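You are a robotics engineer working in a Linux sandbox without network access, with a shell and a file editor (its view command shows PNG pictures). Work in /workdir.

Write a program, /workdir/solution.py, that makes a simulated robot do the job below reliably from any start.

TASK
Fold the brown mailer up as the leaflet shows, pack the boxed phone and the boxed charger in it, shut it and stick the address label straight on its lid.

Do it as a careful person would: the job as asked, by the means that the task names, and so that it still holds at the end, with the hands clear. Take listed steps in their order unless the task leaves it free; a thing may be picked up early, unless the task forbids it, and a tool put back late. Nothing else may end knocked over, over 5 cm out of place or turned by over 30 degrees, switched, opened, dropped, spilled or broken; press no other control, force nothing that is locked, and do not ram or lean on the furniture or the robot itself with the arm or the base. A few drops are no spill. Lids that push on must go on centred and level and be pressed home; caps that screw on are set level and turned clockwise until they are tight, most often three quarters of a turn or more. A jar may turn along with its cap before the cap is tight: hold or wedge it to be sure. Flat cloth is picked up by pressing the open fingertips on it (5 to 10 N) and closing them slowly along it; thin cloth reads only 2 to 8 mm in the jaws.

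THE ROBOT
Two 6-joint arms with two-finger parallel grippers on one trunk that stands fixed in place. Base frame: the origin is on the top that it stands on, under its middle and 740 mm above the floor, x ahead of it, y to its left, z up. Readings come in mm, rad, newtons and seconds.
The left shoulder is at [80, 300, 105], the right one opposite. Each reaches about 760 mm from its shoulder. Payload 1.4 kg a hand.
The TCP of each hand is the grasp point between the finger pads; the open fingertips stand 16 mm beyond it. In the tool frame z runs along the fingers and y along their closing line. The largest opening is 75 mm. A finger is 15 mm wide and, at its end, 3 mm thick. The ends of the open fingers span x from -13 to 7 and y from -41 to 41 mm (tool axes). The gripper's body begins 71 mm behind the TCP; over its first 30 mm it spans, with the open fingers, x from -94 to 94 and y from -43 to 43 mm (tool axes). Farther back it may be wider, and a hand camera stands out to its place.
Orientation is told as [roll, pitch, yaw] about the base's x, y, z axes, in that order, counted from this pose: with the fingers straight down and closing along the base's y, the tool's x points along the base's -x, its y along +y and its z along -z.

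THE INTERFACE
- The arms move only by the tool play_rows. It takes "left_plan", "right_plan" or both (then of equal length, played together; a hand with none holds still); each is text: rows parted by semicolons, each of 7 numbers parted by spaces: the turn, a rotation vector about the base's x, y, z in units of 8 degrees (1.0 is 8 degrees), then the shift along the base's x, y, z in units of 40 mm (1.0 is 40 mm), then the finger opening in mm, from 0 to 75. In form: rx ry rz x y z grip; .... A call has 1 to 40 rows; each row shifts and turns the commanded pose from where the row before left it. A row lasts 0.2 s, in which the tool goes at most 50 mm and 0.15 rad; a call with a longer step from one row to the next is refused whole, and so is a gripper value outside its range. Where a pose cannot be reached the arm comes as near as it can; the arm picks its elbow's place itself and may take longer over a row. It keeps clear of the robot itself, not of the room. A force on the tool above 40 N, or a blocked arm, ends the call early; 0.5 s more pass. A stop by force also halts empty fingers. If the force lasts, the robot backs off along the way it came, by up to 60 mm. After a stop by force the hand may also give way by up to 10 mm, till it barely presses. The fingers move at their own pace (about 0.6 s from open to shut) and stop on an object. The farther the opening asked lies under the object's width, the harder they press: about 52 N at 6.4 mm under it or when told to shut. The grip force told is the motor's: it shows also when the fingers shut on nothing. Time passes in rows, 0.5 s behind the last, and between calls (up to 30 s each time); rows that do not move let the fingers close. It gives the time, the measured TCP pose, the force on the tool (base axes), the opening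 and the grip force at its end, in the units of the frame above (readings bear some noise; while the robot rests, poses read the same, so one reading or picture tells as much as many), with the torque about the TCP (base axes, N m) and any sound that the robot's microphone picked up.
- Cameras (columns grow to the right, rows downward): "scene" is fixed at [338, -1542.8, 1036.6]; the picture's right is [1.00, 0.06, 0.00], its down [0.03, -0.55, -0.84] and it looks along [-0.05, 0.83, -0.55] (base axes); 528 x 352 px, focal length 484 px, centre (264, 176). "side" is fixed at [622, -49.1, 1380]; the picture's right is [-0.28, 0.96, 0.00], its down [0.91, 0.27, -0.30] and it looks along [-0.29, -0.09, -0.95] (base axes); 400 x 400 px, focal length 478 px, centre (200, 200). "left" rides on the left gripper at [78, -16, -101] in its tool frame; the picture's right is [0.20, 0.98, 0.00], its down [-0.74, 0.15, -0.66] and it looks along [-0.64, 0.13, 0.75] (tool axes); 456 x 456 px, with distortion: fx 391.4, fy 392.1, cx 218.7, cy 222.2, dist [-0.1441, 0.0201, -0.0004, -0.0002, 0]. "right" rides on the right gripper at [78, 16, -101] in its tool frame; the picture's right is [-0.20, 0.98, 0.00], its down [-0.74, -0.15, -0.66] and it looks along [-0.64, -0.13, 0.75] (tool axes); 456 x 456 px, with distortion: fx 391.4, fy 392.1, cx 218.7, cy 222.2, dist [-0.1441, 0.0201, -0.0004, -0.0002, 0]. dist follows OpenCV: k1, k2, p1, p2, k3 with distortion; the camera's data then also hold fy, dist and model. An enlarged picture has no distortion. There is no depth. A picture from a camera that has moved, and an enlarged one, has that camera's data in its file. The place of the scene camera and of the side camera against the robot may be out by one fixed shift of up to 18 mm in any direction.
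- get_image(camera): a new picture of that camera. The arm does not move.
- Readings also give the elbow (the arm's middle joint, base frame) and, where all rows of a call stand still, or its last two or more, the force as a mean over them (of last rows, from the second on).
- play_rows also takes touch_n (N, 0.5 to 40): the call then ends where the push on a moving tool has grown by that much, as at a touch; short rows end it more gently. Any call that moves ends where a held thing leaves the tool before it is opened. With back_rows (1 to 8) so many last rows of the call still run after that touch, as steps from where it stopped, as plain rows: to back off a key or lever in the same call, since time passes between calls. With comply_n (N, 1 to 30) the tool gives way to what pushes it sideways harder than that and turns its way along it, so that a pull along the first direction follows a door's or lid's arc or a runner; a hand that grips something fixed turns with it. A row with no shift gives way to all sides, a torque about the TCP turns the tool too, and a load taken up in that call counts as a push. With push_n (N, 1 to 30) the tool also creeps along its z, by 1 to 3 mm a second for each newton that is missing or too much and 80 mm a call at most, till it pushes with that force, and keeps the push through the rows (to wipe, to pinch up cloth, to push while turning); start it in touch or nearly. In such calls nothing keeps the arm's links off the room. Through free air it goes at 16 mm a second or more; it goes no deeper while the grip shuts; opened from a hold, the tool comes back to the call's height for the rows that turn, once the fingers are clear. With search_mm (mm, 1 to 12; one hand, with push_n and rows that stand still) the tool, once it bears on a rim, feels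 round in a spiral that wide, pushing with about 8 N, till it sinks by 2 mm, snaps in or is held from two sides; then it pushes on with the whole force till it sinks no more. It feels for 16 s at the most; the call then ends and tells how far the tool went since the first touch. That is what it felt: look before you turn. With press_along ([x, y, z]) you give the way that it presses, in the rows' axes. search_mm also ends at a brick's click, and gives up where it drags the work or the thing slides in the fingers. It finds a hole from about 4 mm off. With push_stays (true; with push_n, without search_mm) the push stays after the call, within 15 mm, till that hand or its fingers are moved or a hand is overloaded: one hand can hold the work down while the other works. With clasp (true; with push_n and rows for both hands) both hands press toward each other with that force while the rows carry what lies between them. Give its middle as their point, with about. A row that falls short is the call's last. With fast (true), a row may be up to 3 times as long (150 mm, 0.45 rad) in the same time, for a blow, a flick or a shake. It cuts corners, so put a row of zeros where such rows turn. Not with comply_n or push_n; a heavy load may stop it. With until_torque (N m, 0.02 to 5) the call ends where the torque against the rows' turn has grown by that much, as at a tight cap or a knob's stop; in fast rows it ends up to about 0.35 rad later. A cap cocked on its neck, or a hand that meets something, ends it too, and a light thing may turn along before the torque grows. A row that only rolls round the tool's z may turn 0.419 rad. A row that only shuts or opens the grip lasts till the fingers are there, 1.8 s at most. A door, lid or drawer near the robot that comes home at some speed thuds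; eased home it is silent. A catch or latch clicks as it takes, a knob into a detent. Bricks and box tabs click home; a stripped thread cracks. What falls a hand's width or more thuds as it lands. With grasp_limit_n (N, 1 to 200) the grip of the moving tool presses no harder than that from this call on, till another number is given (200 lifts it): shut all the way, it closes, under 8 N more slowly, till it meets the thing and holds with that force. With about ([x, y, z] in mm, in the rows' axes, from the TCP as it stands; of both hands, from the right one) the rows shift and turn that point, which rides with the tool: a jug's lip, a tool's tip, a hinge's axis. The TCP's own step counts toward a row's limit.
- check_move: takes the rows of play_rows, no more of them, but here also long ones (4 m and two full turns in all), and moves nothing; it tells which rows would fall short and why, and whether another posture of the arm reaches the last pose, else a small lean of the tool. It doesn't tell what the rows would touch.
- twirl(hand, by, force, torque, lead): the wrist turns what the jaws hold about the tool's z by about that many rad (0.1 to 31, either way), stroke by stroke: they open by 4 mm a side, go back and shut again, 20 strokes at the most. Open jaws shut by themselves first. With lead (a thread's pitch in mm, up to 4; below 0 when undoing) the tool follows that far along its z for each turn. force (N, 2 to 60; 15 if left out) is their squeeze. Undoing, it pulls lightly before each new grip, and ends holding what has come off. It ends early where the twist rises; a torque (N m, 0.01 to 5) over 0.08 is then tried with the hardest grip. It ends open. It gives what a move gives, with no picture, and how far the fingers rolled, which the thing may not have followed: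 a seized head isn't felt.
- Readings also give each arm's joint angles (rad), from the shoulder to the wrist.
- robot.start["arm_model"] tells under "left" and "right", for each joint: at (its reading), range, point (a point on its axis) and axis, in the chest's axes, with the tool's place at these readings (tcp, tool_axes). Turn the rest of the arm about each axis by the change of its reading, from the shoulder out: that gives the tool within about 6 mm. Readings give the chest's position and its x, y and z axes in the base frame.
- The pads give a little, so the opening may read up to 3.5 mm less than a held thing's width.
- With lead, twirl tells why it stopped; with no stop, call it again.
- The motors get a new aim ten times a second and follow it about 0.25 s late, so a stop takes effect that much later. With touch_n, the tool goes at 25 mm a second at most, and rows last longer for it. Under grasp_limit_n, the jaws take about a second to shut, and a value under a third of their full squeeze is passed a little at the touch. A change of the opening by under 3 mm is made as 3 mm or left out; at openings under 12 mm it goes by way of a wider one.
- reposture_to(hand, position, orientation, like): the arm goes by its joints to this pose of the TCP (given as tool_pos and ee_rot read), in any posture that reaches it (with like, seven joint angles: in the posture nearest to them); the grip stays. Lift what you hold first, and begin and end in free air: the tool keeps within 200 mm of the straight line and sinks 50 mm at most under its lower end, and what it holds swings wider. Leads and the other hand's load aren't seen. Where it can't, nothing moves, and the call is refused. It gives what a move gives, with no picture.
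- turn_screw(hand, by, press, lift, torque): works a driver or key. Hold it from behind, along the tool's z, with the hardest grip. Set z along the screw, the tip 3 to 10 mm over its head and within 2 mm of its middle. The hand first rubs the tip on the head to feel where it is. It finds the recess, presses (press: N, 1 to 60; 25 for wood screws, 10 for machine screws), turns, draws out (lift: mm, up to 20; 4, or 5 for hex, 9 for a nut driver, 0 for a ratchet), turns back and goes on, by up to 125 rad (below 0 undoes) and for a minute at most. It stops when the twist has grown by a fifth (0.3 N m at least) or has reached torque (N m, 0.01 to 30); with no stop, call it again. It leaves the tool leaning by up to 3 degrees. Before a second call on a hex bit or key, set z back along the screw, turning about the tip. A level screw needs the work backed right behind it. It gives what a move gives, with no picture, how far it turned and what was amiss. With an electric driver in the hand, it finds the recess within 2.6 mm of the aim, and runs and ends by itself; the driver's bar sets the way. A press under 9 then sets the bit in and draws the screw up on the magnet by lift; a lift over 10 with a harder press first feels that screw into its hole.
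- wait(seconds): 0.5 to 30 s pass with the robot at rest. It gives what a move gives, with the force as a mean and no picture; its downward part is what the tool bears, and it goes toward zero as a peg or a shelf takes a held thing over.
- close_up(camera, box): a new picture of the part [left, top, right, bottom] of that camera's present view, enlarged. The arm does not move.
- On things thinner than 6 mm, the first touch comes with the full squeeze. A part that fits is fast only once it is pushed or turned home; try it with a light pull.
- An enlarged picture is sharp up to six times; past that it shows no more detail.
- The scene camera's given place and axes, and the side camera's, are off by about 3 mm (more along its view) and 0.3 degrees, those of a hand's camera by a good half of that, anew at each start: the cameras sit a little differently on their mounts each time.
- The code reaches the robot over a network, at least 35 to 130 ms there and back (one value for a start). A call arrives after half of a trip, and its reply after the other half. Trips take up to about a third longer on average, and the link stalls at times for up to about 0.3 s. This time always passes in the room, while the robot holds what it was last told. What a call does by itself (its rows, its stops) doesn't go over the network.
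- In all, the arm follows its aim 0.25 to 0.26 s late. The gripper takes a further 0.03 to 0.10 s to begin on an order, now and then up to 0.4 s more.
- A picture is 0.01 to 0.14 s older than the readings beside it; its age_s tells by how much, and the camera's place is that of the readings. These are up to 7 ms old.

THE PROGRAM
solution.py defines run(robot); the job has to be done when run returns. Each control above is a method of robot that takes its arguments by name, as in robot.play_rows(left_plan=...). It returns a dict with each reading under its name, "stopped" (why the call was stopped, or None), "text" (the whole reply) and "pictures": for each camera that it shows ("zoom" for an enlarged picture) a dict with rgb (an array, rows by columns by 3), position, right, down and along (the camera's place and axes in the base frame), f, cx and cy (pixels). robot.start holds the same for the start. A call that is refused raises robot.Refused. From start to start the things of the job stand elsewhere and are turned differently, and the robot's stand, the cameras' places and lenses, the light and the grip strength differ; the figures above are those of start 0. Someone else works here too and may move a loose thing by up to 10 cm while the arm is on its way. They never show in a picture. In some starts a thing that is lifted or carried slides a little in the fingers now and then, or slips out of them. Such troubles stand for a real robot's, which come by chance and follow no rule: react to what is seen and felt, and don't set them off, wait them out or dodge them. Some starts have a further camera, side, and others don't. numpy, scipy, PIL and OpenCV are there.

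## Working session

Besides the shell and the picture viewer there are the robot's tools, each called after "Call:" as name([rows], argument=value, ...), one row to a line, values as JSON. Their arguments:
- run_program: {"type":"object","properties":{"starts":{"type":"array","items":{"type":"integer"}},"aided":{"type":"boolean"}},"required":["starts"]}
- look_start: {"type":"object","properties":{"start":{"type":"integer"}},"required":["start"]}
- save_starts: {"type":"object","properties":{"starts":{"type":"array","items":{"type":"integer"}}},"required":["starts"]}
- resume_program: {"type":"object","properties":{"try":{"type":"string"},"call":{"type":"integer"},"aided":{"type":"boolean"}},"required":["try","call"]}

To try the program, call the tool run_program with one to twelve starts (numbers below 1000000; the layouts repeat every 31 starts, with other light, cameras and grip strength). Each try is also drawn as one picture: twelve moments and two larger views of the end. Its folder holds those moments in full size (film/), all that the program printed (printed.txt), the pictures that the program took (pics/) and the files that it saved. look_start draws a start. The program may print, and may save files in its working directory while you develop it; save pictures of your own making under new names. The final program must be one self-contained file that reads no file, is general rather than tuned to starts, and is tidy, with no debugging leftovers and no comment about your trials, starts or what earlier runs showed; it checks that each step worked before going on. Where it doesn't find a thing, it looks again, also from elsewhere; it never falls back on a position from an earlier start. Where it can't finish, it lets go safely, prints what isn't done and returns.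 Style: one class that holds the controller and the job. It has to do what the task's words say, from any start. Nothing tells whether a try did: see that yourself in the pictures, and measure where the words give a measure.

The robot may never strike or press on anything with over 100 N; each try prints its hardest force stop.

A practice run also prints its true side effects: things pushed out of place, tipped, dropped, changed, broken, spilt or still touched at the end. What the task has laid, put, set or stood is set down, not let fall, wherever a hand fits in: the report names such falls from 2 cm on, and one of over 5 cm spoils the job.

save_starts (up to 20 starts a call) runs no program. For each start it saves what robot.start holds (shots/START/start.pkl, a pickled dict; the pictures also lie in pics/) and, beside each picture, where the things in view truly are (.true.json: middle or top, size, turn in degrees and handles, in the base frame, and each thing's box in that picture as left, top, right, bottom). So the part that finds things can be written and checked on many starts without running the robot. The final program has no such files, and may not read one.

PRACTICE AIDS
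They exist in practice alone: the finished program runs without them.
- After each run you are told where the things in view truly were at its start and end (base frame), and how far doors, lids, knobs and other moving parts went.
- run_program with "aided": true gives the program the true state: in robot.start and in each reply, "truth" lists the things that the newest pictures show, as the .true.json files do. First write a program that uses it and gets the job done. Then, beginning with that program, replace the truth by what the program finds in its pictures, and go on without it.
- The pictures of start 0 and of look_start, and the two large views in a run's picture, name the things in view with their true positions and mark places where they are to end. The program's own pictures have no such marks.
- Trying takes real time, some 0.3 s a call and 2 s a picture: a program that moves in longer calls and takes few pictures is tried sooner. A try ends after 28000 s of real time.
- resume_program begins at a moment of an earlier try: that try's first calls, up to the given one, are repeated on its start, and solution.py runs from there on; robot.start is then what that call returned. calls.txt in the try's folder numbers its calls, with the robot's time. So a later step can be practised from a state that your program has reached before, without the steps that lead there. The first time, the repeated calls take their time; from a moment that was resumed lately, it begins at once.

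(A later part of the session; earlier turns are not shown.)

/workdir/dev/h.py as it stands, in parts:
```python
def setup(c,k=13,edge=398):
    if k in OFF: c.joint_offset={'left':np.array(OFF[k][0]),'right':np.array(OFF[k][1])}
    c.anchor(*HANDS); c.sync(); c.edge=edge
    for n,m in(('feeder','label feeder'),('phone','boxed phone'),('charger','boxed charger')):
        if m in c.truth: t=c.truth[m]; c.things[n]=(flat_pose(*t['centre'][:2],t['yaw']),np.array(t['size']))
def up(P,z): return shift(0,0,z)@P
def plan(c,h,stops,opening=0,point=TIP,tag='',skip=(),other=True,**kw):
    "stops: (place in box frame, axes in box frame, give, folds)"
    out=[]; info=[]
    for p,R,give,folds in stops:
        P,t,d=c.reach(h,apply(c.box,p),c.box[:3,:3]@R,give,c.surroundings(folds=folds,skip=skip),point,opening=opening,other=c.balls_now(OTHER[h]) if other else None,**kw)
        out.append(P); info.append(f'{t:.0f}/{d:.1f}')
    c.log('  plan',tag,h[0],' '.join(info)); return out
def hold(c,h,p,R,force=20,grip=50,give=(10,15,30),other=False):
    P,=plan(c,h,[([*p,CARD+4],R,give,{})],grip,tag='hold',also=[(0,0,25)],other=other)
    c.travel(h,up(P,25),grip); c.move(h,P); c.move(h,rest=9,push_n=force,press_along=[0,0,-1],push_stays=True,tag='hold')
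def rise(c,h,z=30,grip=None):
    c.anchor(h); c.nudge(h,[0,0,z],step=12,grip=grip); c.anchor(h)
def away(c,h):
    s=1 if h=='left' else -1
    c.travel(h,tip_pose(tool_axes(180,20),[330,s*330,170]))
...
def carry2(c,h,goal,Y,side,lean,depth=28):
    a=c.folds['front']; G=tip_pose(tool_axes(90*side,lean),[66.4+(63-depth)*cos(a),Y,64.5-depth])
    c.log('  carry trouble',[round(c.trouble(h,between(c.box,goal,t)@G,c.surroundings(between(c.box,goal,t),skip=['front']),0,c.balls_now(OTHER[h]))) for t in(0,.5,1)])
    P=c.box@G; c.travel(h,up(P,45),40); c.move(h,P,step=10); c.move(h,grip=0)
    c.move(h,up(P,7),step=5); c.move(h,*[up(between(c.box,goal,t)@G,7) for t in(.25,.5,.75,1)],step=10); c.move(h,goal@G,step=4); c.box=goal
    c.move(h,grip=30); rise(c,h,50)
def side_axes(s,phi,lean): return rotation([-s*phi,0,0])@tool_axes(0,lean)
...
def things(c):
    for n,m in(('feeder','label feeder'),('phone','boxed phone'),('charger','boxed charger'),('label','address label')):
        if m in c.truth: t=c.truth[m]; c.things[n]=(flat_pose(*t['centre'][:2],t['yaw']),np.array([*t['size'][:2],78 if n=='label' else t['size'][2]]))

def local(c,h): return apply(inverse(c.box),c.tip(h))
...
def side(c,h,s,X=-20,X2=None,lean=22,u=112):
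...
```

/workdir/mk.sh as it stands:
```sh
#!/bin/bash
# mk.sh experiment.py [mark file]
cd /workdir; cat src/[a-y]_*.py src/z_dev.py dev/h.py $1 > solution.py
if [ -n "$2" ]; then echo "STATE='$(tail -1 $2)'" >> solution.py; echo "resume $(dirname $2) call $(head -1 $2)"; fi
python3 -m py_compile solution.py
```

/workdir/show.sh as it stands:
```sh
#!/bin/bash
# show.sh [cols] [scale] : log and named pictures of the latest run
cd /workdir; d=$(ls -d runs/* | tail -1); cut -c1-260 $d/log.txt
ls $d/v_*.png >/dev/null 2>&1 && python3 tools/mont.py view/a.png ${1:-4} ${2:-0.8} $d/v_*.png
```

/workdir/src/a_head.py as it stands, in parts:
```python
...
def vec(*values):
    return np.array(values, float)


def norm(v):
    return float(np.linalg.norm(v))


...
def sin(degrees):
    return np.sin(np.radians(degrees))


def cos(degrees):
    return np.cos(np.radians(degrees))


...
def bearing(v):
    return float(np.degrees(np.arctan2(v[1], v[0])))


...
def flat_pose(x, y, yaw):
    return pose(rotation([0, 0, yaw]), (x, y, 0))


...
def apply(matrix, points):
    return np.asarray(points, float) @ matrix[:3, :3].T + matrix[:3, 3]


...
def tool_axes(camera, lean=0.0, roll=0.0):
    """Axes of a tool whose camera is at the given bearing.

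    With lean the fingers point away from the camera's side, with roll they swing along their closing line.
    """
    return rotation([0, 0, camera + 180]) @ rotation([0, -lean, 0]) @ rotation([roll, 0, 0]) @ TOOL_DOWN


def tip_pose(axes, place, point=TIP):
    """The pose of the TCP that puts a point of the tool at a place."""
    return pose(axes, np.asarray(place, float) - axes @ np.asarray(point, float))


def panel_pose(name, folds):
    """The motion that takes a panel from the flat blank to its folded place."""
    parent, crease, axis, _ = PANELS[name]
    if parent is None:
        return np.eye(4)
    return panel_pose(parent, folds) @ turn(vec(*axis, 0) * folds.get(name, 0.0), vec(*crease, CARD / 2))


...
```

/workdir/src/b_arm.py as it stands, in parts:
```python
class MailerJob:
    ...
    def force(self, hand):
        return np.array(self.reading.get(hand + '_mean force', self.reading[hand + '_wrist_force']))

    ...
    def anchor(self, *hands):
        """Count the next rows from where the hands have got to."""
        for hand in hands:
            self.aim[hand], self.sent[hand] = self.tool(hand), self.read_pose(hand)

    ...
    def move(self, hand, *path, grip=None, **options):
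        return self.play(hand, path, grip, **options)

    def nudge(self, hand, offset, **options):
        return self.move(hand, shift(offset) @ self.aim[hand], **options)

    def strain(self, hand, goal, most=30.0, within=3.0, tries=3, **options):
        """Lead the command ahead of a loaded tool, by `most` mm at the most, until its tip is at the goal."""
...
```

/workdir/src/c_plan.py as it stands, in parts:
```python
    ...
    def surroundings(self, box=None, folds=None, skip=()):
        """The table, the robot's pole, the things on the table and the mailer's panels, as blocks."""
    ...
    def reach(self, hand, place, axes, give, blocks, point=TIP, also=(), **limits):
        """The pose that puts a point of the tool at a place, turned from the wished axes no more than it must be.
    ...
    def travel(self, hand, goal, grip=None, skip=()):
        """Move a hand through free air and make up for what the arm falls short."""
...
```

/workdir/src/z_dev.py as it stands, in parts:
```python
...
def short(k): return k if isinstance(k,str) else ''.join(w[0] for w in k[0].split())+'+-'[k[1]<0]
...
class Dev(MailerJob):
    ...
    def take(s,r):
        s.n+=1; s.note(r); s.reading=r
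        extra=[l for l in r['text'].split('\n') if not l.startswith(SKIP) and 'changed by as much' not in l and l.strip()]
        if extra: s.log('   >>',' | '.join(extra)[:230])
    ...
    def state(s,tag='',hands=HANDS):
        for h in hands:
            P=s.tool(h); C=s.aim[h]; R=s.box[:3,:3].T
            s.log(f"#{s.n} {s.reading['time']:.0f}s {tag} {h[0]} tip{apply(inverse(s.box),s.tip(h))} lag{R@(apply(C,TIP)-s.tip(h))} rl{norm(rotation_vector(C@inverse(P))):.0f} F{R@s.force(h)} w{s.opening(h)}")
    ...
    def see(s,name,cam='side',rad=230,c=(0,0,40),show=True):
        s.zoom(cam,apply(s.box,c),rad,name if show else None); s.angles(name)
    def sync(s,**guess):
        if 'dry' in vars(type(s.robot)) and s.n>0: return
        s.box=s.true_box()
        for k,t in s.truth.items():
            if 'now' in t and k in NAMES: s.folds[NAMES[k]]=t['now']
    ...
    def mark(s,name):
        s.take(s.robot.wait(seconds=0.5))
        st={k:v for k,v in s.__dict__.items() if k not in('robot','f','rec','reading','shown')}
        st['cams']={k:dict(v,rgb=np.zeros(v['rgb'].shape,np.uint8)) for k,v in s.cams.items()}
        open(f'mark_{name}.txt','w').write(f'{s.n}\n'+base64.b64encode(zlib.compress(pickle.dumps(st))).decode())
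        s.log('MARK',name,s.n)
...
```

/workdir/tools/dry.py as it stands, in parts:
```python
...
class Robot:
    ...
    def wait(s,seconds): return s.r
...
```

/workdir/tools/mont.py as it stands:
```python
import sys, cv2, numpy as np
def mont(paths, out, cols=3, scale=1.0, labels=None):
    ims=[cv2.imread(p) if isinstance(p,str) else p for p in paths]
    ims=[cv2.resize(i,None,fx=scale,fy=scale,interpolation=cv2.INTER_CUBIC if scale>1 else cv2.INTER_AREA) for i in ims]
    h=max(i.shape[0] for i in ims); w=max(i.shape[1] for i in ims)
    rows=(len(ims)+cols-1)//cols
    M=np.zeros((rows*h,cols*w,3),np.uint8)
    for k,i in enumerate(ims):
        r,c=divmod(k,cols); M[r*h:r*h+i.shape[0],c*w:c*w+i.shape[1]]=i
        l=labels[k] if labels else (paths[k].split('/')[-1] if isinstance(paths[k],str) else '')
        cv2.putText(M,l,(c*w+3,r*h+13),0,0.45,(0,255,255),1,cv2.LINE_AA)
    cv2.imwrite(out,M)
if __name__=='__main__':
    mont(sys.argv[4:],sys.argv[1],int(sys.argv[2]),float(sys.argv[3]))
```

```bash
cd /workdir && head -8 runs/018_start13/log.txt | cut -c1-150; cat >> dev/h.py <<'E'

def flatten(c,h,f,goal=158,secs=10,tag=''):
    "press a leaning wall down"
    for k in range(12):
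        F=c.box[:3,:3].T@c.force(h); p=local(c,h)+0.3*F; a=np.degrees(np.arctan2(p[2]-1.5,f*p[0]-66.4))-3
        if a>goal or norm(F)>30: break
        c.nudge(h,c.box[:3,:3]@vec(-f*0.3,0,-0.95)*np.clip(1.1*(goal+1-a),2,7),step=4)
    c.state(f'{tag} est {a:.0f}',[h]); c.take(c.robot.wait(seconds=secs)); c.see('held',show=False)
def ear(c,h,s,f,last=150,lean=20,show=False,secs=10):
    n=('front ear' if f>0 else 'back ear',s); g=(10,15,20); w={n[0].split()[0]:90}; e0=min(0,c.folds[n])
    at=lambda e,r=50,hh=16,off=4:apply(panel_pose(n,{**w,n:e}),[f*(66.4+hh),s*(104.8+r),-off])
    R=lambda e:side_axes(s,np.interp(e,[60,130],[52,25]),lean)
    W=plan(c,h,[(at(e0,60,70,32),R(0),g,{}),(at(e0,off=28),R(0),g,{})]+[(at(e,hh=np.interp(e,[60,130],[16,24])),R(e),g,{n:e}) for e in np.linspace(e0,last,8)]+[(at(last-70,50,75),R(130),g,{n:85})],skip=[n],tag=short(n))
    c.travel(h,W[0],0); c.move(h,*W[1:10],step=8); c.strain(h,W[9],most=15,within=2); c.state('ear',[h]); c.see('ear',rad=170,show=show)
    if secs: c.take(c.robot.wait(seconds=secs))
    c.move(h,W[8],W[7],W[10],step=10); c.see('ear off',rad=170,show=False); c.sync()
E
cat > dev/x9.py <<'E'
def exp(c):
    setup(c); things(c)
    R=tool_axes(110,15); P=c.box@tip_pose(R,[-20,0,7])
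    c.travel('left',up(P,25),60); c.move('left',P)
    c.move('left',rest=5,push_n=8); c.nudge('left',[60,0,0],step=4,rest=2,push_n=8,tag='drag'); rise(c,'left',25)
    c.see('drag',show=False); c.sync()
    hold(c,'left',(-40,55),tool_axes(110,15),20,0)
    Y=-45; g=(10,10,10); h='right'
    arc=lambda a,r:vec(66.4+r*cos(a),Y,r*sin(a))
    H=tool_axes(180,-35,45)
    W=plan(c,h,[([160,Y,30],H,g,{}),([150,Y,-15],H,g,{}),([116,Y,-15],H,g,{})]+[(arc(a,48)+[-14*sin(a),0,0],tool_axes(180,-35+a*0.3,45-a*0.1),g,{}) for a in (0,20,40,60,80,100,120)]+[(arc(a,48)+3*vec(sin(a),0,-cos(a))-[16,0,0],tool_axes(180,5,30),g,{}) for a in(135,145)],point=(6,0,16),skip=['front',('front ear',1),('front ear',-1)])
    c.travel(h,W[0],0); c.move(h,*W[1:],step=8,tag='145'); c.see('145',show=False)
    flatten(c,h,1)
    rise(c,h,30); c.nudge(h,[70,0,40],step=10); rise(c,'left',60); c.see('off'); c.sync(); away(c,h)
    carry2(c,'left',flat_pose(328,101,100),30,1,10); c.see('S2',show=False); c.sync(); c.mark('S2')
    back(c)
def back(c):
    h='right'
    hold(c,'left',(28,10),tool_axes(90,10,-12),20,0)
    g=(10,10,10); H=tool_axes(90,0,56); Y=-82
    arc=lambda a,r,Y=Y:vec(-66.4-r*cos(a),Y,r*sin(a))
    lid=lambda a,r:vec(-126+10*(a>80)-r*cos(a),Y+25,22*min(1,a/100)+r*sin(a))
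    sk=['back','lid','flap',('wing',1),('wing',-1),('back ear',1),('back ear',-1)]
    W=plan(c,h,[([-345,Y+25,25],H,g,{}),([-340,Y+25,-18],H,g,{}),([-292,Y+25,-18],H,g,{})]+[(lid(a,r),H,g,{}) for a,r in((10,160),(30,148),(50,130),(64,112),(90,98),(120,92))],skip=sk)
    c.travel(h,W[0],0); c.move(h,*W[1:],step=10,tag='lid'); c.see('lid',c=(-100,0,60),rad=200); c.take(c.robot.wait(seconds=3))
    W=plan(c,h,[(lid(60,95),H,g,{}),([-175,Y,30],H,g,{}),([-155,Y,-10],H,g,{}),([-110,Y,-10],H,g,{})]+[(arc(a,44,np.interp(a,[25,100],[Y,-35]))+[10*sin(a),0,0],H,g,{}) for a in(25,45,65,85,100,115)]+[(arc(a,48,-35)+3*vec(-sin(a),0,-cos(a))+[12,0,0],tool_axes(90,0,45),g,{}) for a in(132,)],skip=sk)
    c.move(h,*W[:3],step=10,tag='down'); c.see('down',c=(-100,0,60),rad=200)
    if not c.move(h,W[3],step=6,tag='under'): return
    c.see('under',c=(-100,0,60),rad=200,show=False)
    c.move(h,*W[4:],step=8,tag='130'); c.see('130',c=(-50,0,100),rad=200); c.mark('130')
    c.anchor(h); c.nudge(h,[0,0,-16],step=6,tag='bear'); c.see('bear',show=False)
    c.anchor('left'); c.nudge('left',[0,0,20],step=10); c.nudge('left',c.box[:3,:3]@vec(25,0,55),step=10); c.nudge('left',c.box[:3,:3]@vec(120,0,30),step=15); c.state('free',[h]); c.see('free')
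    flatten(c,h,-1)
    c.anchor(h); c.nudge(h,c.box[:3,:3]@vec(-25,0,22),step=6); c.nudge(h,c.box[:3,:3]@vec(-80,0,0),step=10); c.see('off'); c.sync(); c.mark('back')
E
./mk.sh dev/x9.py && python3 tools/dry.py 13
```

```text
#5 11s drag l tip[40.5 -3.4  4.8] lag[7.5 1.1 2.2] rl1 F[-4.4  2.   4.2] w59.8
  T#7 drag [296.  15.   2.] 2 0 
  plan hold l 0/0.0
#10 18s hold l tip[-32.2  43.2   4.5] lag[2.2 1.8 2.5] rl1 F[-2.8  8.8 24.9] w59.9
  plan  r 0/1.1 0/0.6 0/0.0 0/0.0 0/0.0 0/0.0 0/0.0 0/0.0 0/0.0 0/0.0 0/0.0 0/0.0 0/0.0 0/0.0
#12 23s in r tip[125.5 -45.7 -23.6] lag[-2.1  0.7  3.4] rl1 F[ 5.6  0.4 -1.6] w0.0
  T#13 in [296.  14.   2.] 2 0 
#14 27s 60 r tip[103.6 -48.9  31.7] lag[-16.7   3.9   7.3] rl3 F[11.  -2.2  1. ] w0.0
  plan hold l 0/0.0
  plan  r 0/0.6 0/0.0 2/7.5 0/0.1 0/0.0 0/0.0 0/0.0 0/0.0 0/0.0 0/0.0 0/0.0 0/0.0
  carry trouble [0, 0, 0]
  plan hold l 0/0.0
  plan  r 0/0.1 0/0.0 0/0.0 0/0.0 0/0.0 0/0.0 0/0.0 0/0.0 0/0.0
  plan  r 0/0.0 0/0.0 0/0.0 0/0.0 0/0.0 0/0.0 0/0.0 0/0.0 0/0.0 0/0.0 0/0.0
```

Call:
run_program(starts=[13], aided=true)

```text
start 13: the program ran to its end; ended at 131 s after 72 calls; force stops 1, the hardest at 44 N; side effects: none; picture: runs/034_start13/film.png
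truly, at the start (base frame, mm): brown mailer middle [262.0, 17.0, 2.0], turned 92.0 degrees; boxed phone middle [286.0, -343.0, 9.0], turned -174.0 degrees; brown mailer inside top [258.0, 16.0, 3.0], turned 92.0 degrees; boxed charger middle [173.0, -410.0, 10.0], turned 87.0 degrees; address label middle [367.0, 341.0, 75.0], turned 83.0 degrees; label feeder middle [330.0, 346.0, 38.0], turned 83.0 degrees; brown mailer right front ear middle [354.0, 155.0, 2.0], turned to -0.0 degrees (shut 90.0, open 0.0); brown mailer right inner wall middle [254.0, 226.0, 2.0], turned to 0.0 degrees (shut 90.0, open 0.0); brown mailer left inner wall middle [270.0, -193.0, 2.0], turned to 0.0 degrees (shut 90.0, open 0.0); brown mailer right wall top middle [255.0, 191.0, 2.0], turned to 0.0 degrees (shut 90.0, open 0.0); brown mailer left front ear middle [364.0, -115.0, 2.0], turned to -0.0 degrees (shut 90.0, open 0.0); brown mailer left wall top middle [268.0, -158.0, 2.0], turned to 0.0 degrees (shut 90.0, open 0.0); brown mailer right outer wall middle [257.0, 156.0, 2.0], turned to 0.0 degrees (shut 90.0, open 0.0); brown mailer left outer wall middle [267.0, -123.0, 2.0], turned to 0.0 degrees (shut 90.0, open 0.0); brown mailer front wall middle [360.0, 20.0, 2.0], turned to 0.0 degrees (shut 90.0, open 0.0); brown mailer right back ear middle [160.0, 148.0, 2.0], turned to 0.0 degrees (shut 90.0, open 0.0)
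truly, at the end (base frame, mm): brown mailer middle [304.0, 145.0, 2.0], turned -161.0 degrees; boxed phone middle [286.0, -343.0, 9.0], turned -174.0 degrees; brown mailer inside top [305.0, 141.0, 3.0], turned -161.0 degrees; boxed charger middle [173.0, -410.0, 10.0], turned 87.0 degrees; address label middle [367.0, 341.0, 75.0], turned 83.0 degrees; brown mailer lid middle [345.0, 21.0, 112.0], turned to -6.7 degrees (shut 90.0, open 0.0); brown mailer front wall middle [280.0, 214.0, 32.0], turned to 78.2 degrees (shut 90.0, open 0.0); brown mailer back wall middle [329.0, 68.0, 30.0], turned to 63.7 degrees (shut 90.0, open 0.0); label feeder middle [330.0, 346.0, 38.0], turned 83.0 degrees; brown mailer left lid wing middle [460.0, 59.0, 114.0], turned to 0.1 degrees (shut 90.0, open 0.0); brown mailer tuck flap middle [361.0, -27.0, 190.0], turned to -0.9 degrees (shut 90.0, open 0.0); brown mailer left front ear middle [408.0, 257.0, 31.0], turned to -1.0 degrees (shut 90.0, open 0.0); brown mailer right lid wing middle [231.0, -18.0, 114.0], turned to 0.1 degrees (shut 90.0, open 0.0); brown mailer left back ear middle [457.0, 111.0, 28.0], turned to -1.0 degrees (shut 90.0, open 0.0); brown mailer right back ear middle [201.0, 25.0, 28.0], turned to -0.9 degrees (shut 90.0, open 0.0); brown mailer right front ear middle [153.0, 171.0, 31.0], turned to -1.1 degrees (shut 90.0, open 0.0)
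truly, parts that move: brown mailer right front ear turns from 90 (shut) to 0 (open) degrees: -0 at the start, -3.6 to -0 on the way, -1.1 at the end; brown mailer right inner wall turns from 90 (shut) to 0 (open) degrees: 0 at the start, 0 to 0 on the way, -0 at the end; brown mailer left inner wall turns from 90 (shut) to 0 (open) degrees: 0 at the start, 0 to 0 on the way, 0 at the end; brown mailer right wall top turns from 90 (shut) to 0 (open) degrees: 0 at the start, 0 to 0 on the way, -0 at the end; brown mailer left front ear turns from 90 (shut) to 0 (open) degrees: -0 at the start, -3.6 to -0 on the way, -1 at the end; brown mailer left wall top turns from 90 (shut) to 0 (open) degrees: 0 at the start, 0 to 0 on the way, -0 at the end; brown mailer right outer wall turns from 90 (shut) to 0 (open) degrees: 0 at the start, 0 to 0.5 on the way, 0 at the end; brown mailer left outer wall turns from 90 (shut) to 0 (open) degrees: 0 at the start, -0.4 to 0.1 on the way, -0.4 at the end
```

```bash
cd /workdir && ./show.sh 6 0.7 | grep -v "plan.*[lr] \(0/0.[0-9] *\)*$"
```

```text
#4 10s drag l tip[29.9 -0.4  5.1] lag[10.  -1.7  1.9] rl2 F[-5.   1.3  8. ] w59.8
  T#6 drag [293.  15.   2.] 2 0 
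#9 15s hold l tip[-40.7  55.4   4.7] lag[ 0.7 -0.4  2.3] rl0 F[-0.8  1.4 19.2] w0.0
  plan  r 0/1.1 0/0.6 0/0.0 0/0.0 0/0.0 0/0.0 0/0.0 0/0.0 0/0.0 0/0.0 0/0.0 0/0.0
#12 26s 145 r tip[ 43.1 -37.3  34.7] lag[-21.4  -7.7  -3.9] rl5 F[6.5 0.8 2.7] w0.0
  T#13 145 [288.  14.   2.] 0 0 front=127
   >> stopped in row 2 (right hand): the force on the tool passed its limit at 44 N (the readings are from after the stop); the commanded pose is now the measured one
#25 38s  est 23 r tip[71.8 -9.1  1.3] lag[-1.3  0.1 -5.5] rl1 F[ -1.4 -10.5  19.6] w0.0
  T#27 held [288.  13.   2.] 0 0 front=113 fe-=-1 fe+=-1
  T#31 off [281.  10.   2.] -4 0 front=79 fe-=-1 fe+=-1
  carry trouble [0, 0, 0]
  T#42 S2 [324. 101.   2.] 99 0 front=79 fe-=-1 fe+=-1
MARK S2 43
#47 78s hold l tip[28.8 11.   3.2] lag[-0.8 -1.   3.8] rl0 F[ 4.5  0.5 19.6] w0.0
#50 91s lid r tip[-71.3 -54.5 101.3] lag[ 1.3 -2.5  0.3] rl1 F[-2.4 -1.   0.4] w0.0
  T#51 lid [324. 101.   2.] 99 0 back=13 front=79 fe-=-1 lid=108 fe+=-1
#53 100s down r tip[-154.9  -80.2   -8.3] lag[-0.1 -1.8 -1.7] rl0 F[-0.9 -0.1  1.2] w0.0
  T#54 down [324. 101.   2.] 99 0 back=3 front=79 fe-=-1 lid=58 fe+=-1
#55 102s under r tip[-114.9  -81.4  -12. ] lag[ 4.9 -0.6  2. ] rl1 F[-5.7 -0.7  0.8] w0.0
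  T#56 under [324. 101.   2.] 99 0 back=3 front=79 fe-=-1 lid=58 fe+=-1
#57 107s 130 r tip[-41.5 -39.5  25.1] lag[17.   4.5 12.6] rl5 F[-13.1   0.9   1.5] w0.0
  T#58 130 [324. 103.   2.] 100 0 back=126 front=79 fe-=-1? lid=-30 fe+=-1
MARK 130 59
#60 109s bear r tip[-36.8 -38.8  19.3] lag[ -4.6  -0.7 -10.2] rl2 F[-14.7  -1.7  11. ] w0.0
  T#61 bear [324. 103.   2.] 100 0 back=137 front=79 be-=-4 fe-=-1? lid=-45 be+=-4 fe+=-1
#64 114s free r tip[-24.1 -34.6  22. ] lag[-17.3  -4.9 -12.9] rl5 F[-0.2  1.3  1.9] w0.0
  T#65 free [304. 144.   2.] 109 0 back=71 front=78 lid=-7 fe+=-1?
#66 116s  est 159 r tip[-22.8 -33.5  14.9] lag[-16.5  -6.1 -12.5] rl5 F[-0.2  0.   1.9] w0.0
  T#68 held [304. 145.   2.] 109 0 back=70 front=78 lid=-7 fe+=-1?
  T#71 off [304. 145.   2.] 109 0 back=64 front=78 lid=-7 fe+=-1
MARK back 72
```

View /workdir/view/a.png

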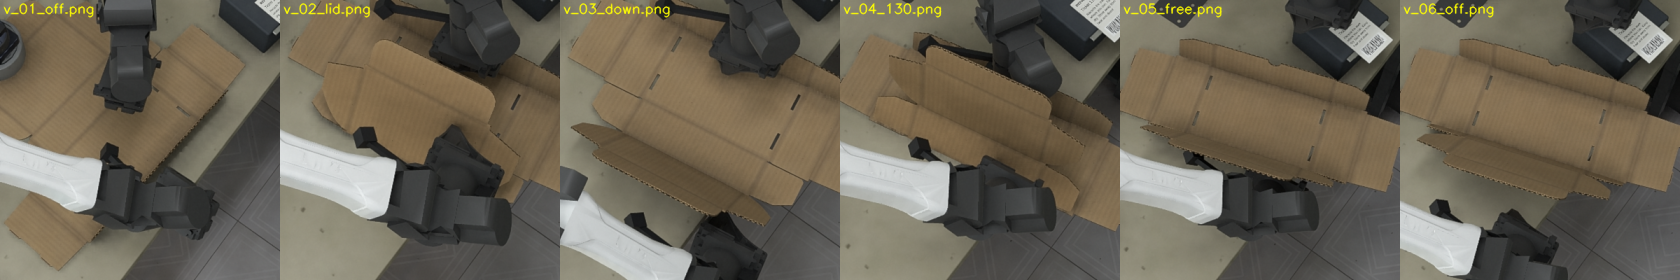

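```bash
cd /workdir && cat >> dev/h.py <<'E'

def overfold(c,h,f,Y,R,goal=160,secs=10):
    n='front' if f>0 else 'back'; g=(10,12,12); a0=c.folds[n]
    arc=lambda a,r,off=0:vec(f*(66.4+r*cos(a)+off*sin(a)),Y,1.5+r*sin(a)-off*cos(a))
    W=plan(c,h,[(arc(a0,50,35)+[0,0,10],R(a0),g,{})]+[(arc(a,48,-4),R(a),g,{}) for a in np.linspace(a0,140,6)],skip=[n,'lid','flap',('wing',1),('wing',-1),(n+' ear',1),(n+' ear',-1)],tag='over')
    c.travel(h,W[0],0); c.move(h,*W[1:],step=10)
    for k in range(12):
        F=c.box[:3,:3].T@c.force(h); p=local(c,h)+0.3*F; u=vec(f*p[0]-66.4,p[2]-1.5); a=bearing(u)
        if a>goal or norm(F)>28: break
        d=arc(min(goal+2,a+9),48)-p; d[1]=0
        c.nudge(h,c.box[:3,:3]@(d*1.3),step=4)
    c.state(f'est {a:.0f} k {k}',[h]); c.take(c.robot.wait(seconds=secs)); c.see('held',c=(0,0,60))
    c.move(h,*W[::-1],step=10); c.see('off',show=False); c.sync()
E
cat > dev/x8.py <<'E'
def exp(c):
    h='right'; c.anchor(h); c.nudge(h,c.box[:3,:3]@vec(-40,0,12),step=8); c.nudge(h,c.box[:3,:3]@vec(-50,0,0),step=8); rise(c,'left',80); c.see('off',show=False); c.sync()
    hold(c,'left',(30,200),tool_axes(0,0,-8),20,0,give=(15,15,60))
    overfold(c,h,-1,0,lambda a:tool_axes(90,0,np.interp(a,[110,140],[56,42])))
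    rise(c,'left',80); away(c,'left')
    carry2(c,'right',flat_pose(325,-70,155),60,1,28); c.see('S3',show=False); c.sync(); c.mark('S3')
    hold(c,'right',(-20,70),tool_axes(90,15,-8),20,0)
    overfold(c,'left',1,-50,lambda a:side_axes(-1,15,np.interp(a,[100,140],[45,35])))
    rise(c,'right',30); hold(c,'right',(20,45),tool_axes(90,15),22,0); c.see('held',show=False); c.sync(); c.mark('walls')
    ear(c,'left',-1,1); ear(c,'left',-1,-1); c.mark('ears')
E
./mk.sh dev/x8.py runs/034_start13/mark_130.txt && python3 tools/dry.py 13
```

```text
resume runs/034_start13 call 59
  plan hold l 0/0.0
  plan over r 12/19.4 0/0.0 0/0.0 0/0.0 0/0.0 0/0.0 0/0.0
  carry trouble [0, 0, 0]
  plan hold r 0/0.0
  plan over l 0/0.0 0/0.0 0/0.0 0/0.0 0/0.0 0/0.0 0/0.0
  plan hold r 0/0.0
  plan fe- l 0/0.0 0/0.0 0/0.0 0/0.0 0/0.0 0/0.0 0/0.0 0/0.0 0/0.0 0/0.0 0/0.0
  plan be- l 0/0.0 0/0.0 0/0.0 0/0.0 0/0.0 0/0.0 0/0.0 0/0.0 0/0.0 0/0.0 0/0.0
```

Call:
resume_program(try="runs/034_start13", call=59, aided=true)

```text
start 13: the program ran to its end; ended at 262 s after 65 calls; force stops 2, the hardest at 44 N; side effects: post box is still touched; picture: runs/035_start13/film.png
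truly, at the start (base frame, mm): brown mailer middle [262.0, 17.0, 2.0], turned 92.0 degrees; boxed phone middle [286.0, -343.0, 9.0], turned -174.0 degrees; brown mailer inside top [258.0, 16.0, 3.0], turned 92.0 degrees; boxed charger middle [173.0, -410.0, 10.0], turned 87.0 degrees; address label middle [367.0, 341.0, 75.0], turned 83.0 degrees; label feeder middle [330.0, 346.0, 38.0], turned 83.0 degrees; brown mailer right front ear middle [354.0, 155.0, 2.0], turned to -0.0 degrees (shut 90.0, open 0.0); brown mailer right inner wall middle [254.0, 226.0, 2.0], turned to 0.0 degrees (shut 90.0, open 0.0); brown mailer left inner wall middle [270.0, -193.0, 2.0], turned to 0.0 degrees (shut 90.0, open 0.0); brown mailer right wall top middle [255.0, 191.0, 2.0], turned to 0.0 degrees (shut 90.0, open 0.0); brown mailer left front ear middle [364.0, -115.0, 2.0], turned to -0.0 degrees (shut 90.0, open 0.0); brown mailer left wall top middle [268.0, -158.0, 2.0], turned to 0.0 degrees (shut 90.0, open 0.0); brown mailer right outer wall middle [257.0, 156.0, 2.0], turned to 0.0 degrees (shut 90.0, open 0.0); brown mailer left outer wall middle [267.0, -123.0, 2.0], turned to 0.0 degrees (shut 90.0, open 0.0); brown mailer front wall middle [360.0, 20.0, 2.0], turned to 0.0 degrees (shut 90.0, open 0.0); brown mailer right back ear middle [160.0, 148.0, 2.0], turned to 0.0 degrees (shut 90.0, open 0.0)
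truly, at the end (base frame, mm): brown mailer middle [337.0, -81.0, 2.0], turned -121.0 degrees; boxed phone middle [286.0, -343.0, 9.0], turned -174.0 degrees; brown mailer inside top [341.0, -83.0, 3.0], turned -121.0 degrees; boxed charger middle [173.0, -410.0, 10.0], turned 87.0 degrees; address label middle [367.0, 341.0, 75.0], turned 83.0 degrees; brown mailer front wall middle [278.0, -45.0, 33.0], turned to 85.7 degrees (shut 90.0, open 0.0); brown mailer left front ear middle [358.0, 29.0, 34.0], turned to 90.7 degrees (shut 90.0, open 0.0); brown mailer right outer wall middle [265.0, -201.0, 2.0], turned to 0.4 degrees (shut 90.0, open 0.0); brown mailer left outer wall middle [409.0, 40.0, 2.0], turned to 0.0 degrees (shut 90.0, open 0.0); brown mailer right front ear middle [196.0, -143.0, 30.0], turned to -43.5 degrees (shut 90.0, open 0.0); brown mailer left wall top middle [427.0, 69.0, 2.0], turned to 0.3 degrees (shut 90.0, open 0.0); brown mailer left back ear middle [483.0, -11.0, 22.0], turned to -1.4 degrees (shut 90.0, open 0.0); brown mailer back wall middle [414.0, -127.0, 23.0], turned to 43.6 degrees (shut 90.0, open 0.0); brown mailer right wall top middle [247.0, -230.0, 2.0], turned to -0.2 degrees (shut 90.0, open 0.0); brown mailer left inner wall middle [445.0, 99.0, 2.0], turned to 0.0 degrees (shut 90.0, open 0.0); brown mailer right back ear middle [344.0, -242.0, 22.0], turned to 0.1 degrees (shut 90.0, open 0.0)
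truly, parts that move: brown mailer right front ear turns from 90 (shut) to 0 (open) degrees: -0 at the start, -76.7 to -0 on the way, -43.5 at the end; brown mailer right inner wall turns from 90 (shut) to 0 (open) degrees: 0 at the start, 0 to 0.8 on the way, 0 at the end; brown mailer left inner wall turns from 90 (shut) to 0 (open) degrees: 0 at the start, -0.2 to 0 on the way, 0 at the end; brown mailer right wall top turns from 90 (shut) to 0 (open) degrees: 0 at the start, -0.5 to 0 on the way, -0.2 at the end; brown mailer left front ear turns from 90 (shut) to 0 (open) degrees: -0 at the start, -76.7 to 152.2 on the way, 90.7 at the end; brown mailer left wall top turns from 90 (shut) to 0 (open) degrees: 0 at the start, -0.2 to 0.3 on the way, 0.3 at the end; brown mailer right outer wall turns from 90 (shut) to 0 (open) degrees: 0 at the start, -0.6 to 0.8 on the way, 0.4 at the end; brown mailer left outer wall turns from 90 (shut) to 0 (open) degrees: 0 at the start, -0.3 to 0.7 on the way, 0 at the end
```

```bash
cd /workdir && sed -i 's#cut -c1-260 $d/log.txt#grep -v "plan.*[lr] \\(0/0.[0-9] *\\)*$" $d/log.txt | cut -c1-260#' show.sh && ./show.sh 6 0.7
```

```text
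  T#63 off [324. 103.   2.] 100 0 back=62 front=79 lid=-4 fe+=-1
#67 122s hold l tip[ 28.4 202.2   4.6] lag[ 1.6 -2.2  2.4] rl1 F[-3.3 -1.2 19.9] w0.0
#72 129s est 164 k 2 r tip[-17.1  -2.6  14.2] lag[4.1 2.6 1.9] rl1 F[-4.2  0.1  2.1] w0.0
  T#74 held [315. 154.   2.] 112 0 back=90 front=79 lid=-5 fe+=-1 w+=-2
  T#76 off [315. 154.   2.] 112 0 back=59 front=79 lid=-4 fe+=-1
  carry trouble [8, 0, 0]
  T#89 S3 [321. -68.   2.] 154 0 back=56 front=79 lid=-4 fe+=-1
MARK S3 90
#93 177s hold r tip[-20.5  70.3   3.6] lag[ 0.5 -0.3  3.4] rl0 F[ 3.3  2.8 19.9] w0.0
   >> stopped in row 3 (right hand): the force on the tool passed its limit at 40 N (the readings are from after the stop); the commanded pose is now the measured one
#99 189s est 162 k 4 l tip[ 10.1 -42.9  12.4] lag[ 19.1  -5.3 -19.1] rl5 F[ 7.4 -7.6 22.5] w0.0
  T#101 held [337. -81.   2.] 149 0 back=54 front=161 fe-=-77 lid=-4? fe+=-77
  T#103 off [337. -81.   2.] 149 0 back=54 front=96 fe-=-44 lid=-4 fe+=-44
#107 210s hold r tip[22.5 46.3  3.7] lag[-2.5 -1.3  3.3] rl0 F[ 0.8  2.5 20.5] w0.0
  T#108 held [337. -81.   2.] 149 0 back=54 front=96 fe-=-44 lid=-4 fe+=-44
MARK walls 109
#112 223s ear l tip[ 36.6 -63.7  24.3] lag[ 2.1  0.1 -0.4] rl1 F[-3.4 -0.9  0.6] w0.0
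  T#113 ear [337. -81.   2.] 149 0 back=54 front=86 fe-=151 lid=-4? fe+=-44
  T#116 ear off [337. -81.   2.] 149 0 back=54 front=86 fe-=91 lid=-4? fe+=-44
#119 247s ear l tip[-35.4 -64.   26. ] lag[-3.1 -0.8 -1.2] rl1 F[ 5.   0.3 -0.3] w0.0
  T#120 ear [337. -81.   2.] 149 0 back=44 front=86 be-=-1 fe-=91 lid=-4? fe+=-44
  T#123 ear off [337. -81.   2.] 149 0 back=44 front=86 be-=-1 fe-=91 lid=-4? fe+=-44
MARK ears 124
```

```bash
cd /workdir && cat >> dev/h.py <<'E'

def bear(c,h,f,goal,secs=10,r=50):
    arc=lambda a:vec(f*(66.4+r*cos(a)),0,1.5+r*sin(a))
    for k in range(12):
        F=c.box[:3,:3].T@c.force(h); p=local(c,h)+0.3*F; u=vec(f*p[0]-66.4,p[2]-1.5); a=bearing(u)
        if a>goal-1 or norm(F)>28: break
        d=arc(min(goal+1,a+8))-p; d[1]=0
        c.nudge(h,c.box[:3,:3]@(d*1.3),step=4)
    c.state(f'est {a:.0f} k {k}'); c.take(c.robot.wait(seconds=secs)); c.see('held',c=(0,0,60),show=False)
def overfold(c,h,f,Y,R,goal=160,secs=10):
    n='front' if f>0 else 'back'; g=(10,12,12); a0=c.folds[n]
    arc=lambda a,r,off=0:vec(f*(66.4+r*cos(a)+off*sin(a)),Y,1.5+r*sin(a)-off*cos(a))
    W=plan(c,h,[(arc(a0,50,35)+[0,0,10],R(a0),g,{})]+[(arc(a,50,-2),R(a),g,{}) for a in np.linspace(a0,135,6)],skip=[n,'lid','flap',('wing',1),('wing',-1),(n+' ear',1),(n+' ear',-1)],tag='over')
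    c.travel(h,W[0],0); c.move(h,*W[1:],step=10); bear(c,h,f,goal,secs)
    c.move(h,*W[::-1],step=10); c.see('off',show=False); c.sync()
E
cat > dev/x8.py <<'E'
def exp(c):
    h='right'; bear(c,h,-1,157); B=c.box[:3,:3]
    c.anchor(h); c.nudge(h,B@vec(-25,0,22),step=8); c.nudge(h,B@vec(-70,0,0),step=8); c.see('off',show=False); c.sync()
    H=tool_axes(90,0,60); g=(10,10,10); sk=['back','lid','flap',('wing',1),('wing',-1),('back ear',1),('back ear',-1)]
    W=plan(c,h,[(p,H,g,{}) for p in([-170,-30,80],[-130,-30,135],[-80,-30,155],[-25,-30,150])],skip=sk)
    c.move(h,*W,step=10,tag='lid'); c.see('lid'); c.take(c.robot.wait(seconds=3)); c.move(h,W[2],W[1],step=10); c.see('lid off',show=False)
    rise(c,'left',80); c.sync(); away(c,'left')
    carry2(c,'right',flat_pose(325,-70,155),60,1,28); c.see('S3',show=False); c.sync(); c.mark('S3')
    hold(c,'right',(-20,35),tool_axes(90,15,0),20,0)
    overfold(c,'left',1,-10,lambda a:tool_axes(90,0,-52),158)
    rise(c,'right',30); hold(c,'right',(20,45),tool_axes(90,15),22,0); c.see('held',show=False); c.sync(); c.mark('walls')
    ear(c,'left',-1,1); ear(c,'left',-1,-1); c.mark('ears')
    side(c,'left',-1,X=-15,X2=15,lean=25)
E
./mk.sh dev/x8.py runs/034_start13/mark_130.txt && python3 tools/dry.py 13 | grep -v "[lr] \(0/0.[0-9] *\)*$"
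```

```text
resume runs/034_start13 call 59
  carry trouble [0, 0, 0]
  plan over l 0/0.5 0/0.6 0/0.2 0/1.0 0/0.1 0/0.1 0/0.0
  plan side l 0/0.8 15/0.0 0/0.0 0/0.0 0/0.0 0/0.0 0/0.0 0/0.0
```

Call:
resume_program(try="runs/034_start13", call=59, aided=true)

```text
start 13: the program ran to its end; ended at 299 s after 100 calls; force stops 1, the hardest at 40 N; side effects: post box is still touched; picture: runs/036_start13/film.png
truly, at the start (base frame, mm): brown mailer middle [262.0, 17.0, 2.0], turned 92.0 degrees; boxed phone middle [286.0, -343.0, 9.0], turned -174.0 degrees; brown mailer inside top [258.0, 16.0, 3.0], turned 92.0 degrees; boxed charger middle [173.0, -410.0, 10.0], turned 87.0 degrees; address label middle [367.0, 341.0, 75.0], turned 83.0 degrees; label feeder middle [330.0, 346.0, 38.0], turned 83.0 degrees; brown mailer right front ear middle [354.0, 155.0, 2.0], turned to -0.0 degrees (shut 90.0, open 0.0); brown mailer right inner wall middle [254.0, 226.0, 2.0], turned to 0.0 degrees (shut 90.0, open 0.0); brown mailer left inner wall middle [270.0, -193.0, 2.0], turned to 0.0 degrees (shut 90.0, open 0.0); brown mailer right wall top middle [255.0, 191.0, 2.0], turned to 0.0 degrees (shut 90.0, open 0.0); brown mailer left front ear middle [364.0, -115.0, 2.0], turned to -0.0 degrees (shut 90.0, open 0.0); brown mailer left wall top middle [268.0, -158.0, 2.0], turned to 0.0 degrees (shut 90.0, open 0.0); brown mailer right outer wall middle [257.0, 156.0, 2.0], turned to 0.0 degrees (shut 90.0, open 0.0); brown mailer left outer wall middle [267.0, -123.0, 2.0], turned to 0.0 degrees (shut 90.0, open 0.0); brown mailer front wall middle [360.0, 20.0, 2.0], turned to 0.0 degrees (shut 90.0, open 0.0); brown mailer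 right back ear middle [160.0, 148.0, 2.0], turned to 0.0 degrees (shut 90.0, open 0.0)
truly, at the end (base frame, mm): brown mailer middle [337.0, -78.0, 2.0], turned -118.0 degrees; boxed phone middle [286.0, -345.0, 9.0], turned -174.0 degrees; brown mailer inside top [341.0, -80.0, 3.0], turned -118.0 degrees; boxed charger middle [173.0, -410.0, 10.0], turned 87.0 degrees; address label middle [367.0, 341.0, 75.0], turned 83.0 degrees; brown mailer left inner wall middle [393.0, 27.0, 73.0], turned to 40.5 degrees (shut 90.0, open 0.0); brown mailer left wall top middle [406.0, 51.0, 54.0], turned to 56.8 degrees (shut 90.0, open 0.0); brown mailer front wall middle [277.0, -46.0, 33.0], turned to 86.1 degrees (shut 90.0, open 0.0); brown mailer left front ear middle [352.0, 33.0, 34.0], turned to 89.1 degrees (shut 90.0, open 0.0); brown mailer left outer wall middle [397.0, 35.0, 26.0], turned to 51.5 degrees (shut 90.0, open 0.0); brown mailer right outer wall middle [272.0, -202.0, 2.0], turned to 0.1 degrees (shut 90.0, open 0.0); brown mailer left back ear middle [422.0, -2.0, 34.0], turned to 86.6 degrees (shut 90.0, open 0.0); brown mailer right front ear middle [202.0, -154.0, 31.0], turned to -32.1 degrees (shut 90.0, open 0.0); brown mailer back wall middle [398.0, -110.0, 33.0], turned to 86.1 degrees (shut 90.0, open 0.0); brown mailer left lid wing middle [479.0, -16.0, 126.0], turned to 0.1 degrees (shut 90.0, open 0.0); brown mailer right wall top middle [256.0, -233.0, 2.0], turned to 0.1 degrees (shut 90.0, open 0.0)
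truly, parts that move: brown mailer right front ear turns from 90 (shut) to 0 (open) degrees: -0 at the start, -59.3 to -0 on the way, -32.1 at the end; brown mailer right inner wall turns from 90 (shut) to 0 (open) degrees: 0 at the start, 0 to 0.1 on the way, 0.1 at the end; brown mailer left inner wall turns from 90 (shut) to 0 (open) degrees: 0 at the start, 0 to 74.2 on the way, 40.5 at the end; brown mailer right wall top turns from 90 (shut) to 0 (open) degrees: 0 at the start, 0 to 0.1 on the way, 0.1 at the end; brown mailer left front ear turns from 90 (shut) to 0 (open) degrees: -0 at the start, -59.3 to 152.8 on the way, 89.1 at the end; brown mailer left wall top turns from 90 (shut) to 0 (open) degrees: 0 at the start, -0.2 to 98 on the way, 56.8 at the end; brown mailer right outer wall turns from 90 (shut) to 0 (open) degrees: 0 at the start, 0 to 0.4 on the way, 0.1 at the end; brown mailer left outer wall turns from 90 (shut) to 0 (open) degrees: 0 at the start, -0.1 to 91.1 on the way, 51.5 at the end
```

```bash
cd /workdir && ./show.sh 6 0.7 | sed 's/ w-=[0-9?]*//; s/ flap=-1?*//'
```

```text
#64 115s est 160 k 5 l tip[29.4 11.2  3. ] lag[-1.4 -1.2  4. ] rl0 F[ 5.4  0.9 20.2] w0.0
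#64 115s est 160 k 5 r tip[-10.5 -36.7  17.7] lag[ -4.3   1.7 -17.2] rl4 F[-8.2 -1.2 12.3] w0.0
  T#66 held [324. 104.   2.] 100 0 back=159 front=79 be-=-68 lid=-70 be+=-70 fe+=-1
  T#69 off [324. 104.   2.] 100 0 back=90 front=79 be-=-38 lid=-24 be+=-40 fe+=-1
#70 136s lid r tip[-29.9 -24.5 133.3] lag[ 4.9 -5.5 16.7] rl4 F[-1.7  3.2  0.4] w0.0
  T#71 lid [324. 103.   2.] 100 0 back=112 front=79 be-=-38 lid=-12 be+=-40 fe+=-1
  T#74 lid off [324. 103.   2.] 100 0 back=93 front=79 be-=-38 lid=-13 be+=-40 fe+=-1
  carry trouble [0, 0, 0]
  T#87 S3 [322. -68.   2.] 154 0 back=86 front=79 be-=-38? lid=-17 be+=-39 fe+=-1
MARK S3 88
#91 172s hold r tip[-21.5  36.6   3.1] lag[ 1.5 -1.6  3.9] rl0 F[ 1.2  0.8 19.2] w0.0
   >> stopped in row 3 (right hand): the force on the tool passed its limit at 40 N (the readings are from after the stop); the commanded pose is now the measured one
#102 190s est 157 k 8 l tip[17.8 -1.  17.1] lag[ 31.4  -8.  -53.9] rl15 F[ 1.3 -4.2 15.1] w0.0
#102 190s est 157 k 8 r tip[-24.2  37.3   4.6] lag[ 4.2 -2.3  2.4] rl1 F[1.1 0.9 5.1] w0.0
  T#104 held [336. -77.   2.] 153 0 back=86 front=155 be-=-38? fe-=-59 lid=-17 be+=-39 fe+=-59
  T#106 off [336. -77.   2.] 153 0 back=86 front=93 be-=-38? fe-=-32 lid=-17 be+=-39 fe+=-32
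#111 211s hold r tip[20.  46.8  3.5] lag[ 0.  -1.8  3.5] rl1 F[ 1.7  1.3 20.9] w0.0
  T#112 held [336. -77.   2.] 153 0 back=86 front=93 be-=-38? fe-=-32 lid=-17 be+=-39 fe+=-32
MARK walls 113
#116 224s ear l tip[ 36.4 -63.4  25.4] lag[ 2.1 -0.8 -1.8] rl1 F[-3.5 -0.2  1. ] w0.0
  T#117 ear [336. -77.   2.] 153 0 back=86 front=84 be-=-38 fe-=152 lid=-17? be+=-39 fe+=-32
  T#120 ear off [336. -77.   2.] 153 0 back=86 front=82 be-=-38 fe-=91 lid=-17? be+=-39? fe+=-32
#125 250s ear l tip[-36.3 -65.4  24.8] lag[-2.  -2.6  3.3] rl1 F[-2.8  0.6  0.8] w0.0
  T#126 ear [337. -77.   2.] 153 0 back=82 front=82 be-=148 fe-=91 lid=-18 be+=-39? fe+=-32
  T#129 ear off [337. -77.   2.] 153 0 back=82 front=82 be-=87 fe-=91 lid=-18? be+=-39? fe+=-32
MARK ears 130
#133 276s raised l tip[  12.3 -114.2  104.5] lag[ 2.7  2.4 -0.1] rl1 F[-3.2 -2.4  0. ] w0.0
  T#134 raised [337. -78.   2.] 152 0 back=82 front=83 be-=89 fe-=91 i-=5 o-=86 r-=6 lid=-18? be+=-39? fe+=-32
#137 280s roll l tip[  14.6 -105.1   73.2] lag[ 6.6 -1.5 -6.8] rl2 F[-2.9 -1.   3.1] w56.9
  T#138 roll94 [337. -78.   2.] 152 0 back=82 front=82 be-=96 fe-=96 i-=12 o-=91 r-=32 lid=-18? be+=-39 fe+=-32
#139 282s roll l tip[ 15.9 -93.2  59.9] lag[ 3.7 -1.3 -3.7] rl1 F[-0.7 -1.6  1.8] w53.8
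  T#140 roll78 [337. -78.   2.] 152 0 back=82 front=82 be-=96 fe-=96 i-=12 o-=91 r-=63 lid=-18? be+=-39 fe+=-32
#141 283s roll l tip[ 14.1 -89.6  52.3] lag[ 3.5 -1.9 -3.9] rl1 F[ 3.  -1.6  0.7] w48.2
  T#142 roll62 [337. -78.   2.] 152 0 back=83 front=83 be-=95 fe-=95 i-=19 o-=91 r-=78 lid=-18? be+=-39 fe+=-32
#145 287s roll l tip[ 13.3 -92.   41.2] lag[ 8.5 -3.4 -3.6] rl2 F[-5.3  1.2  2.9] w40.6
  T#146 roll48 [337. -78.   2.] 152 0 back=85 front=85 be-=92 fe-=92 i-=36 o-=90 r-=89 lid=-18? be+=-39 fe+=-32
#148 289s roll l tip[ 13.3 -96.8  34.9] lag[ 9.6 -3.4 -7.1] rl2 F[-0.3  0.5  4.1] w30.4
  T#149 roll37 [337. -78.   2.] 152 0 back=86 front=86 be-=90 fe-=90 i-=46 o-=89 r-=98 lid=-18? be+=-39 fe+=-32
  plan phi 3 w 19 l 0/1.6
#152 292s roll l tip[  13.  -101.    30.2] lag[13.9 -5.  -2.7] rl3 F[-6.9  0.8  3.6] w19.8
  T#153 roll31 [337. -78.   2.] 152 0 back=86 front=86 be-=90 fe-=90 i-=64 o-=89 r-=98 lid=-18? be+=-39 fe+=-32
  plan  l 5/1.9
MARK rolled 154
#155 295s squeeze l tip[  11.5 -101.4   30.1] lag[ 3.5 -3.6 -0.1] rl2 F[ 5.4 -3.6 -2.1] w17.6
  T#156 squeeze [337. -78.   2.] 152 0 back=86 front=86 be-=90 fe-=90 i-=74 o-=89 r-=90 lid=-18? be+=-39 fe+=-32
  T#159 off [337. -78.   2.] 152 0 back=86 front=86 be-=87 fe-=89 i-=40 o-=52 r-=57 lid=-18? be+=-39? fe+=-32
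```

```bash
cd /workdir && cat > dev/x8.py <<'E'
def exp(c):
    h='left'; s=-1
    sk=[(n,s) for n in('outer','rim','inner','front ear','back ear')]
    def go(Y,z,w,**k):
        P,t,d=c.reach(h,apply(c.box,[15,s*Y,z]),c.box[:3,:3]@side_axes(s,0,25),(0,12,0),c.surroundings(skip=sk),opening=w,margin=0)
        if not c.move(h,P,grip=[w],step=2,**k): c.move(h,P,grip=[w],step=2,**k)
        c.state(f'z{z} w{w}',[h]); c.see(f'z{z}',rad=150,show=False)
    go(99,24,28); go(99,12,28); go(102,20,18); go(105,28,10); go(105,30,6); go(105,22,6); go(105,22,16)
    c.move(h,grip=30); rise(c,h,70); c.see('off',rad=170); c.mark('side1')
E
./mk.sh dev/x8.py runs/036_start13/mark_rolled.txt
```

```text
resume runs/036_start13 call 154
```

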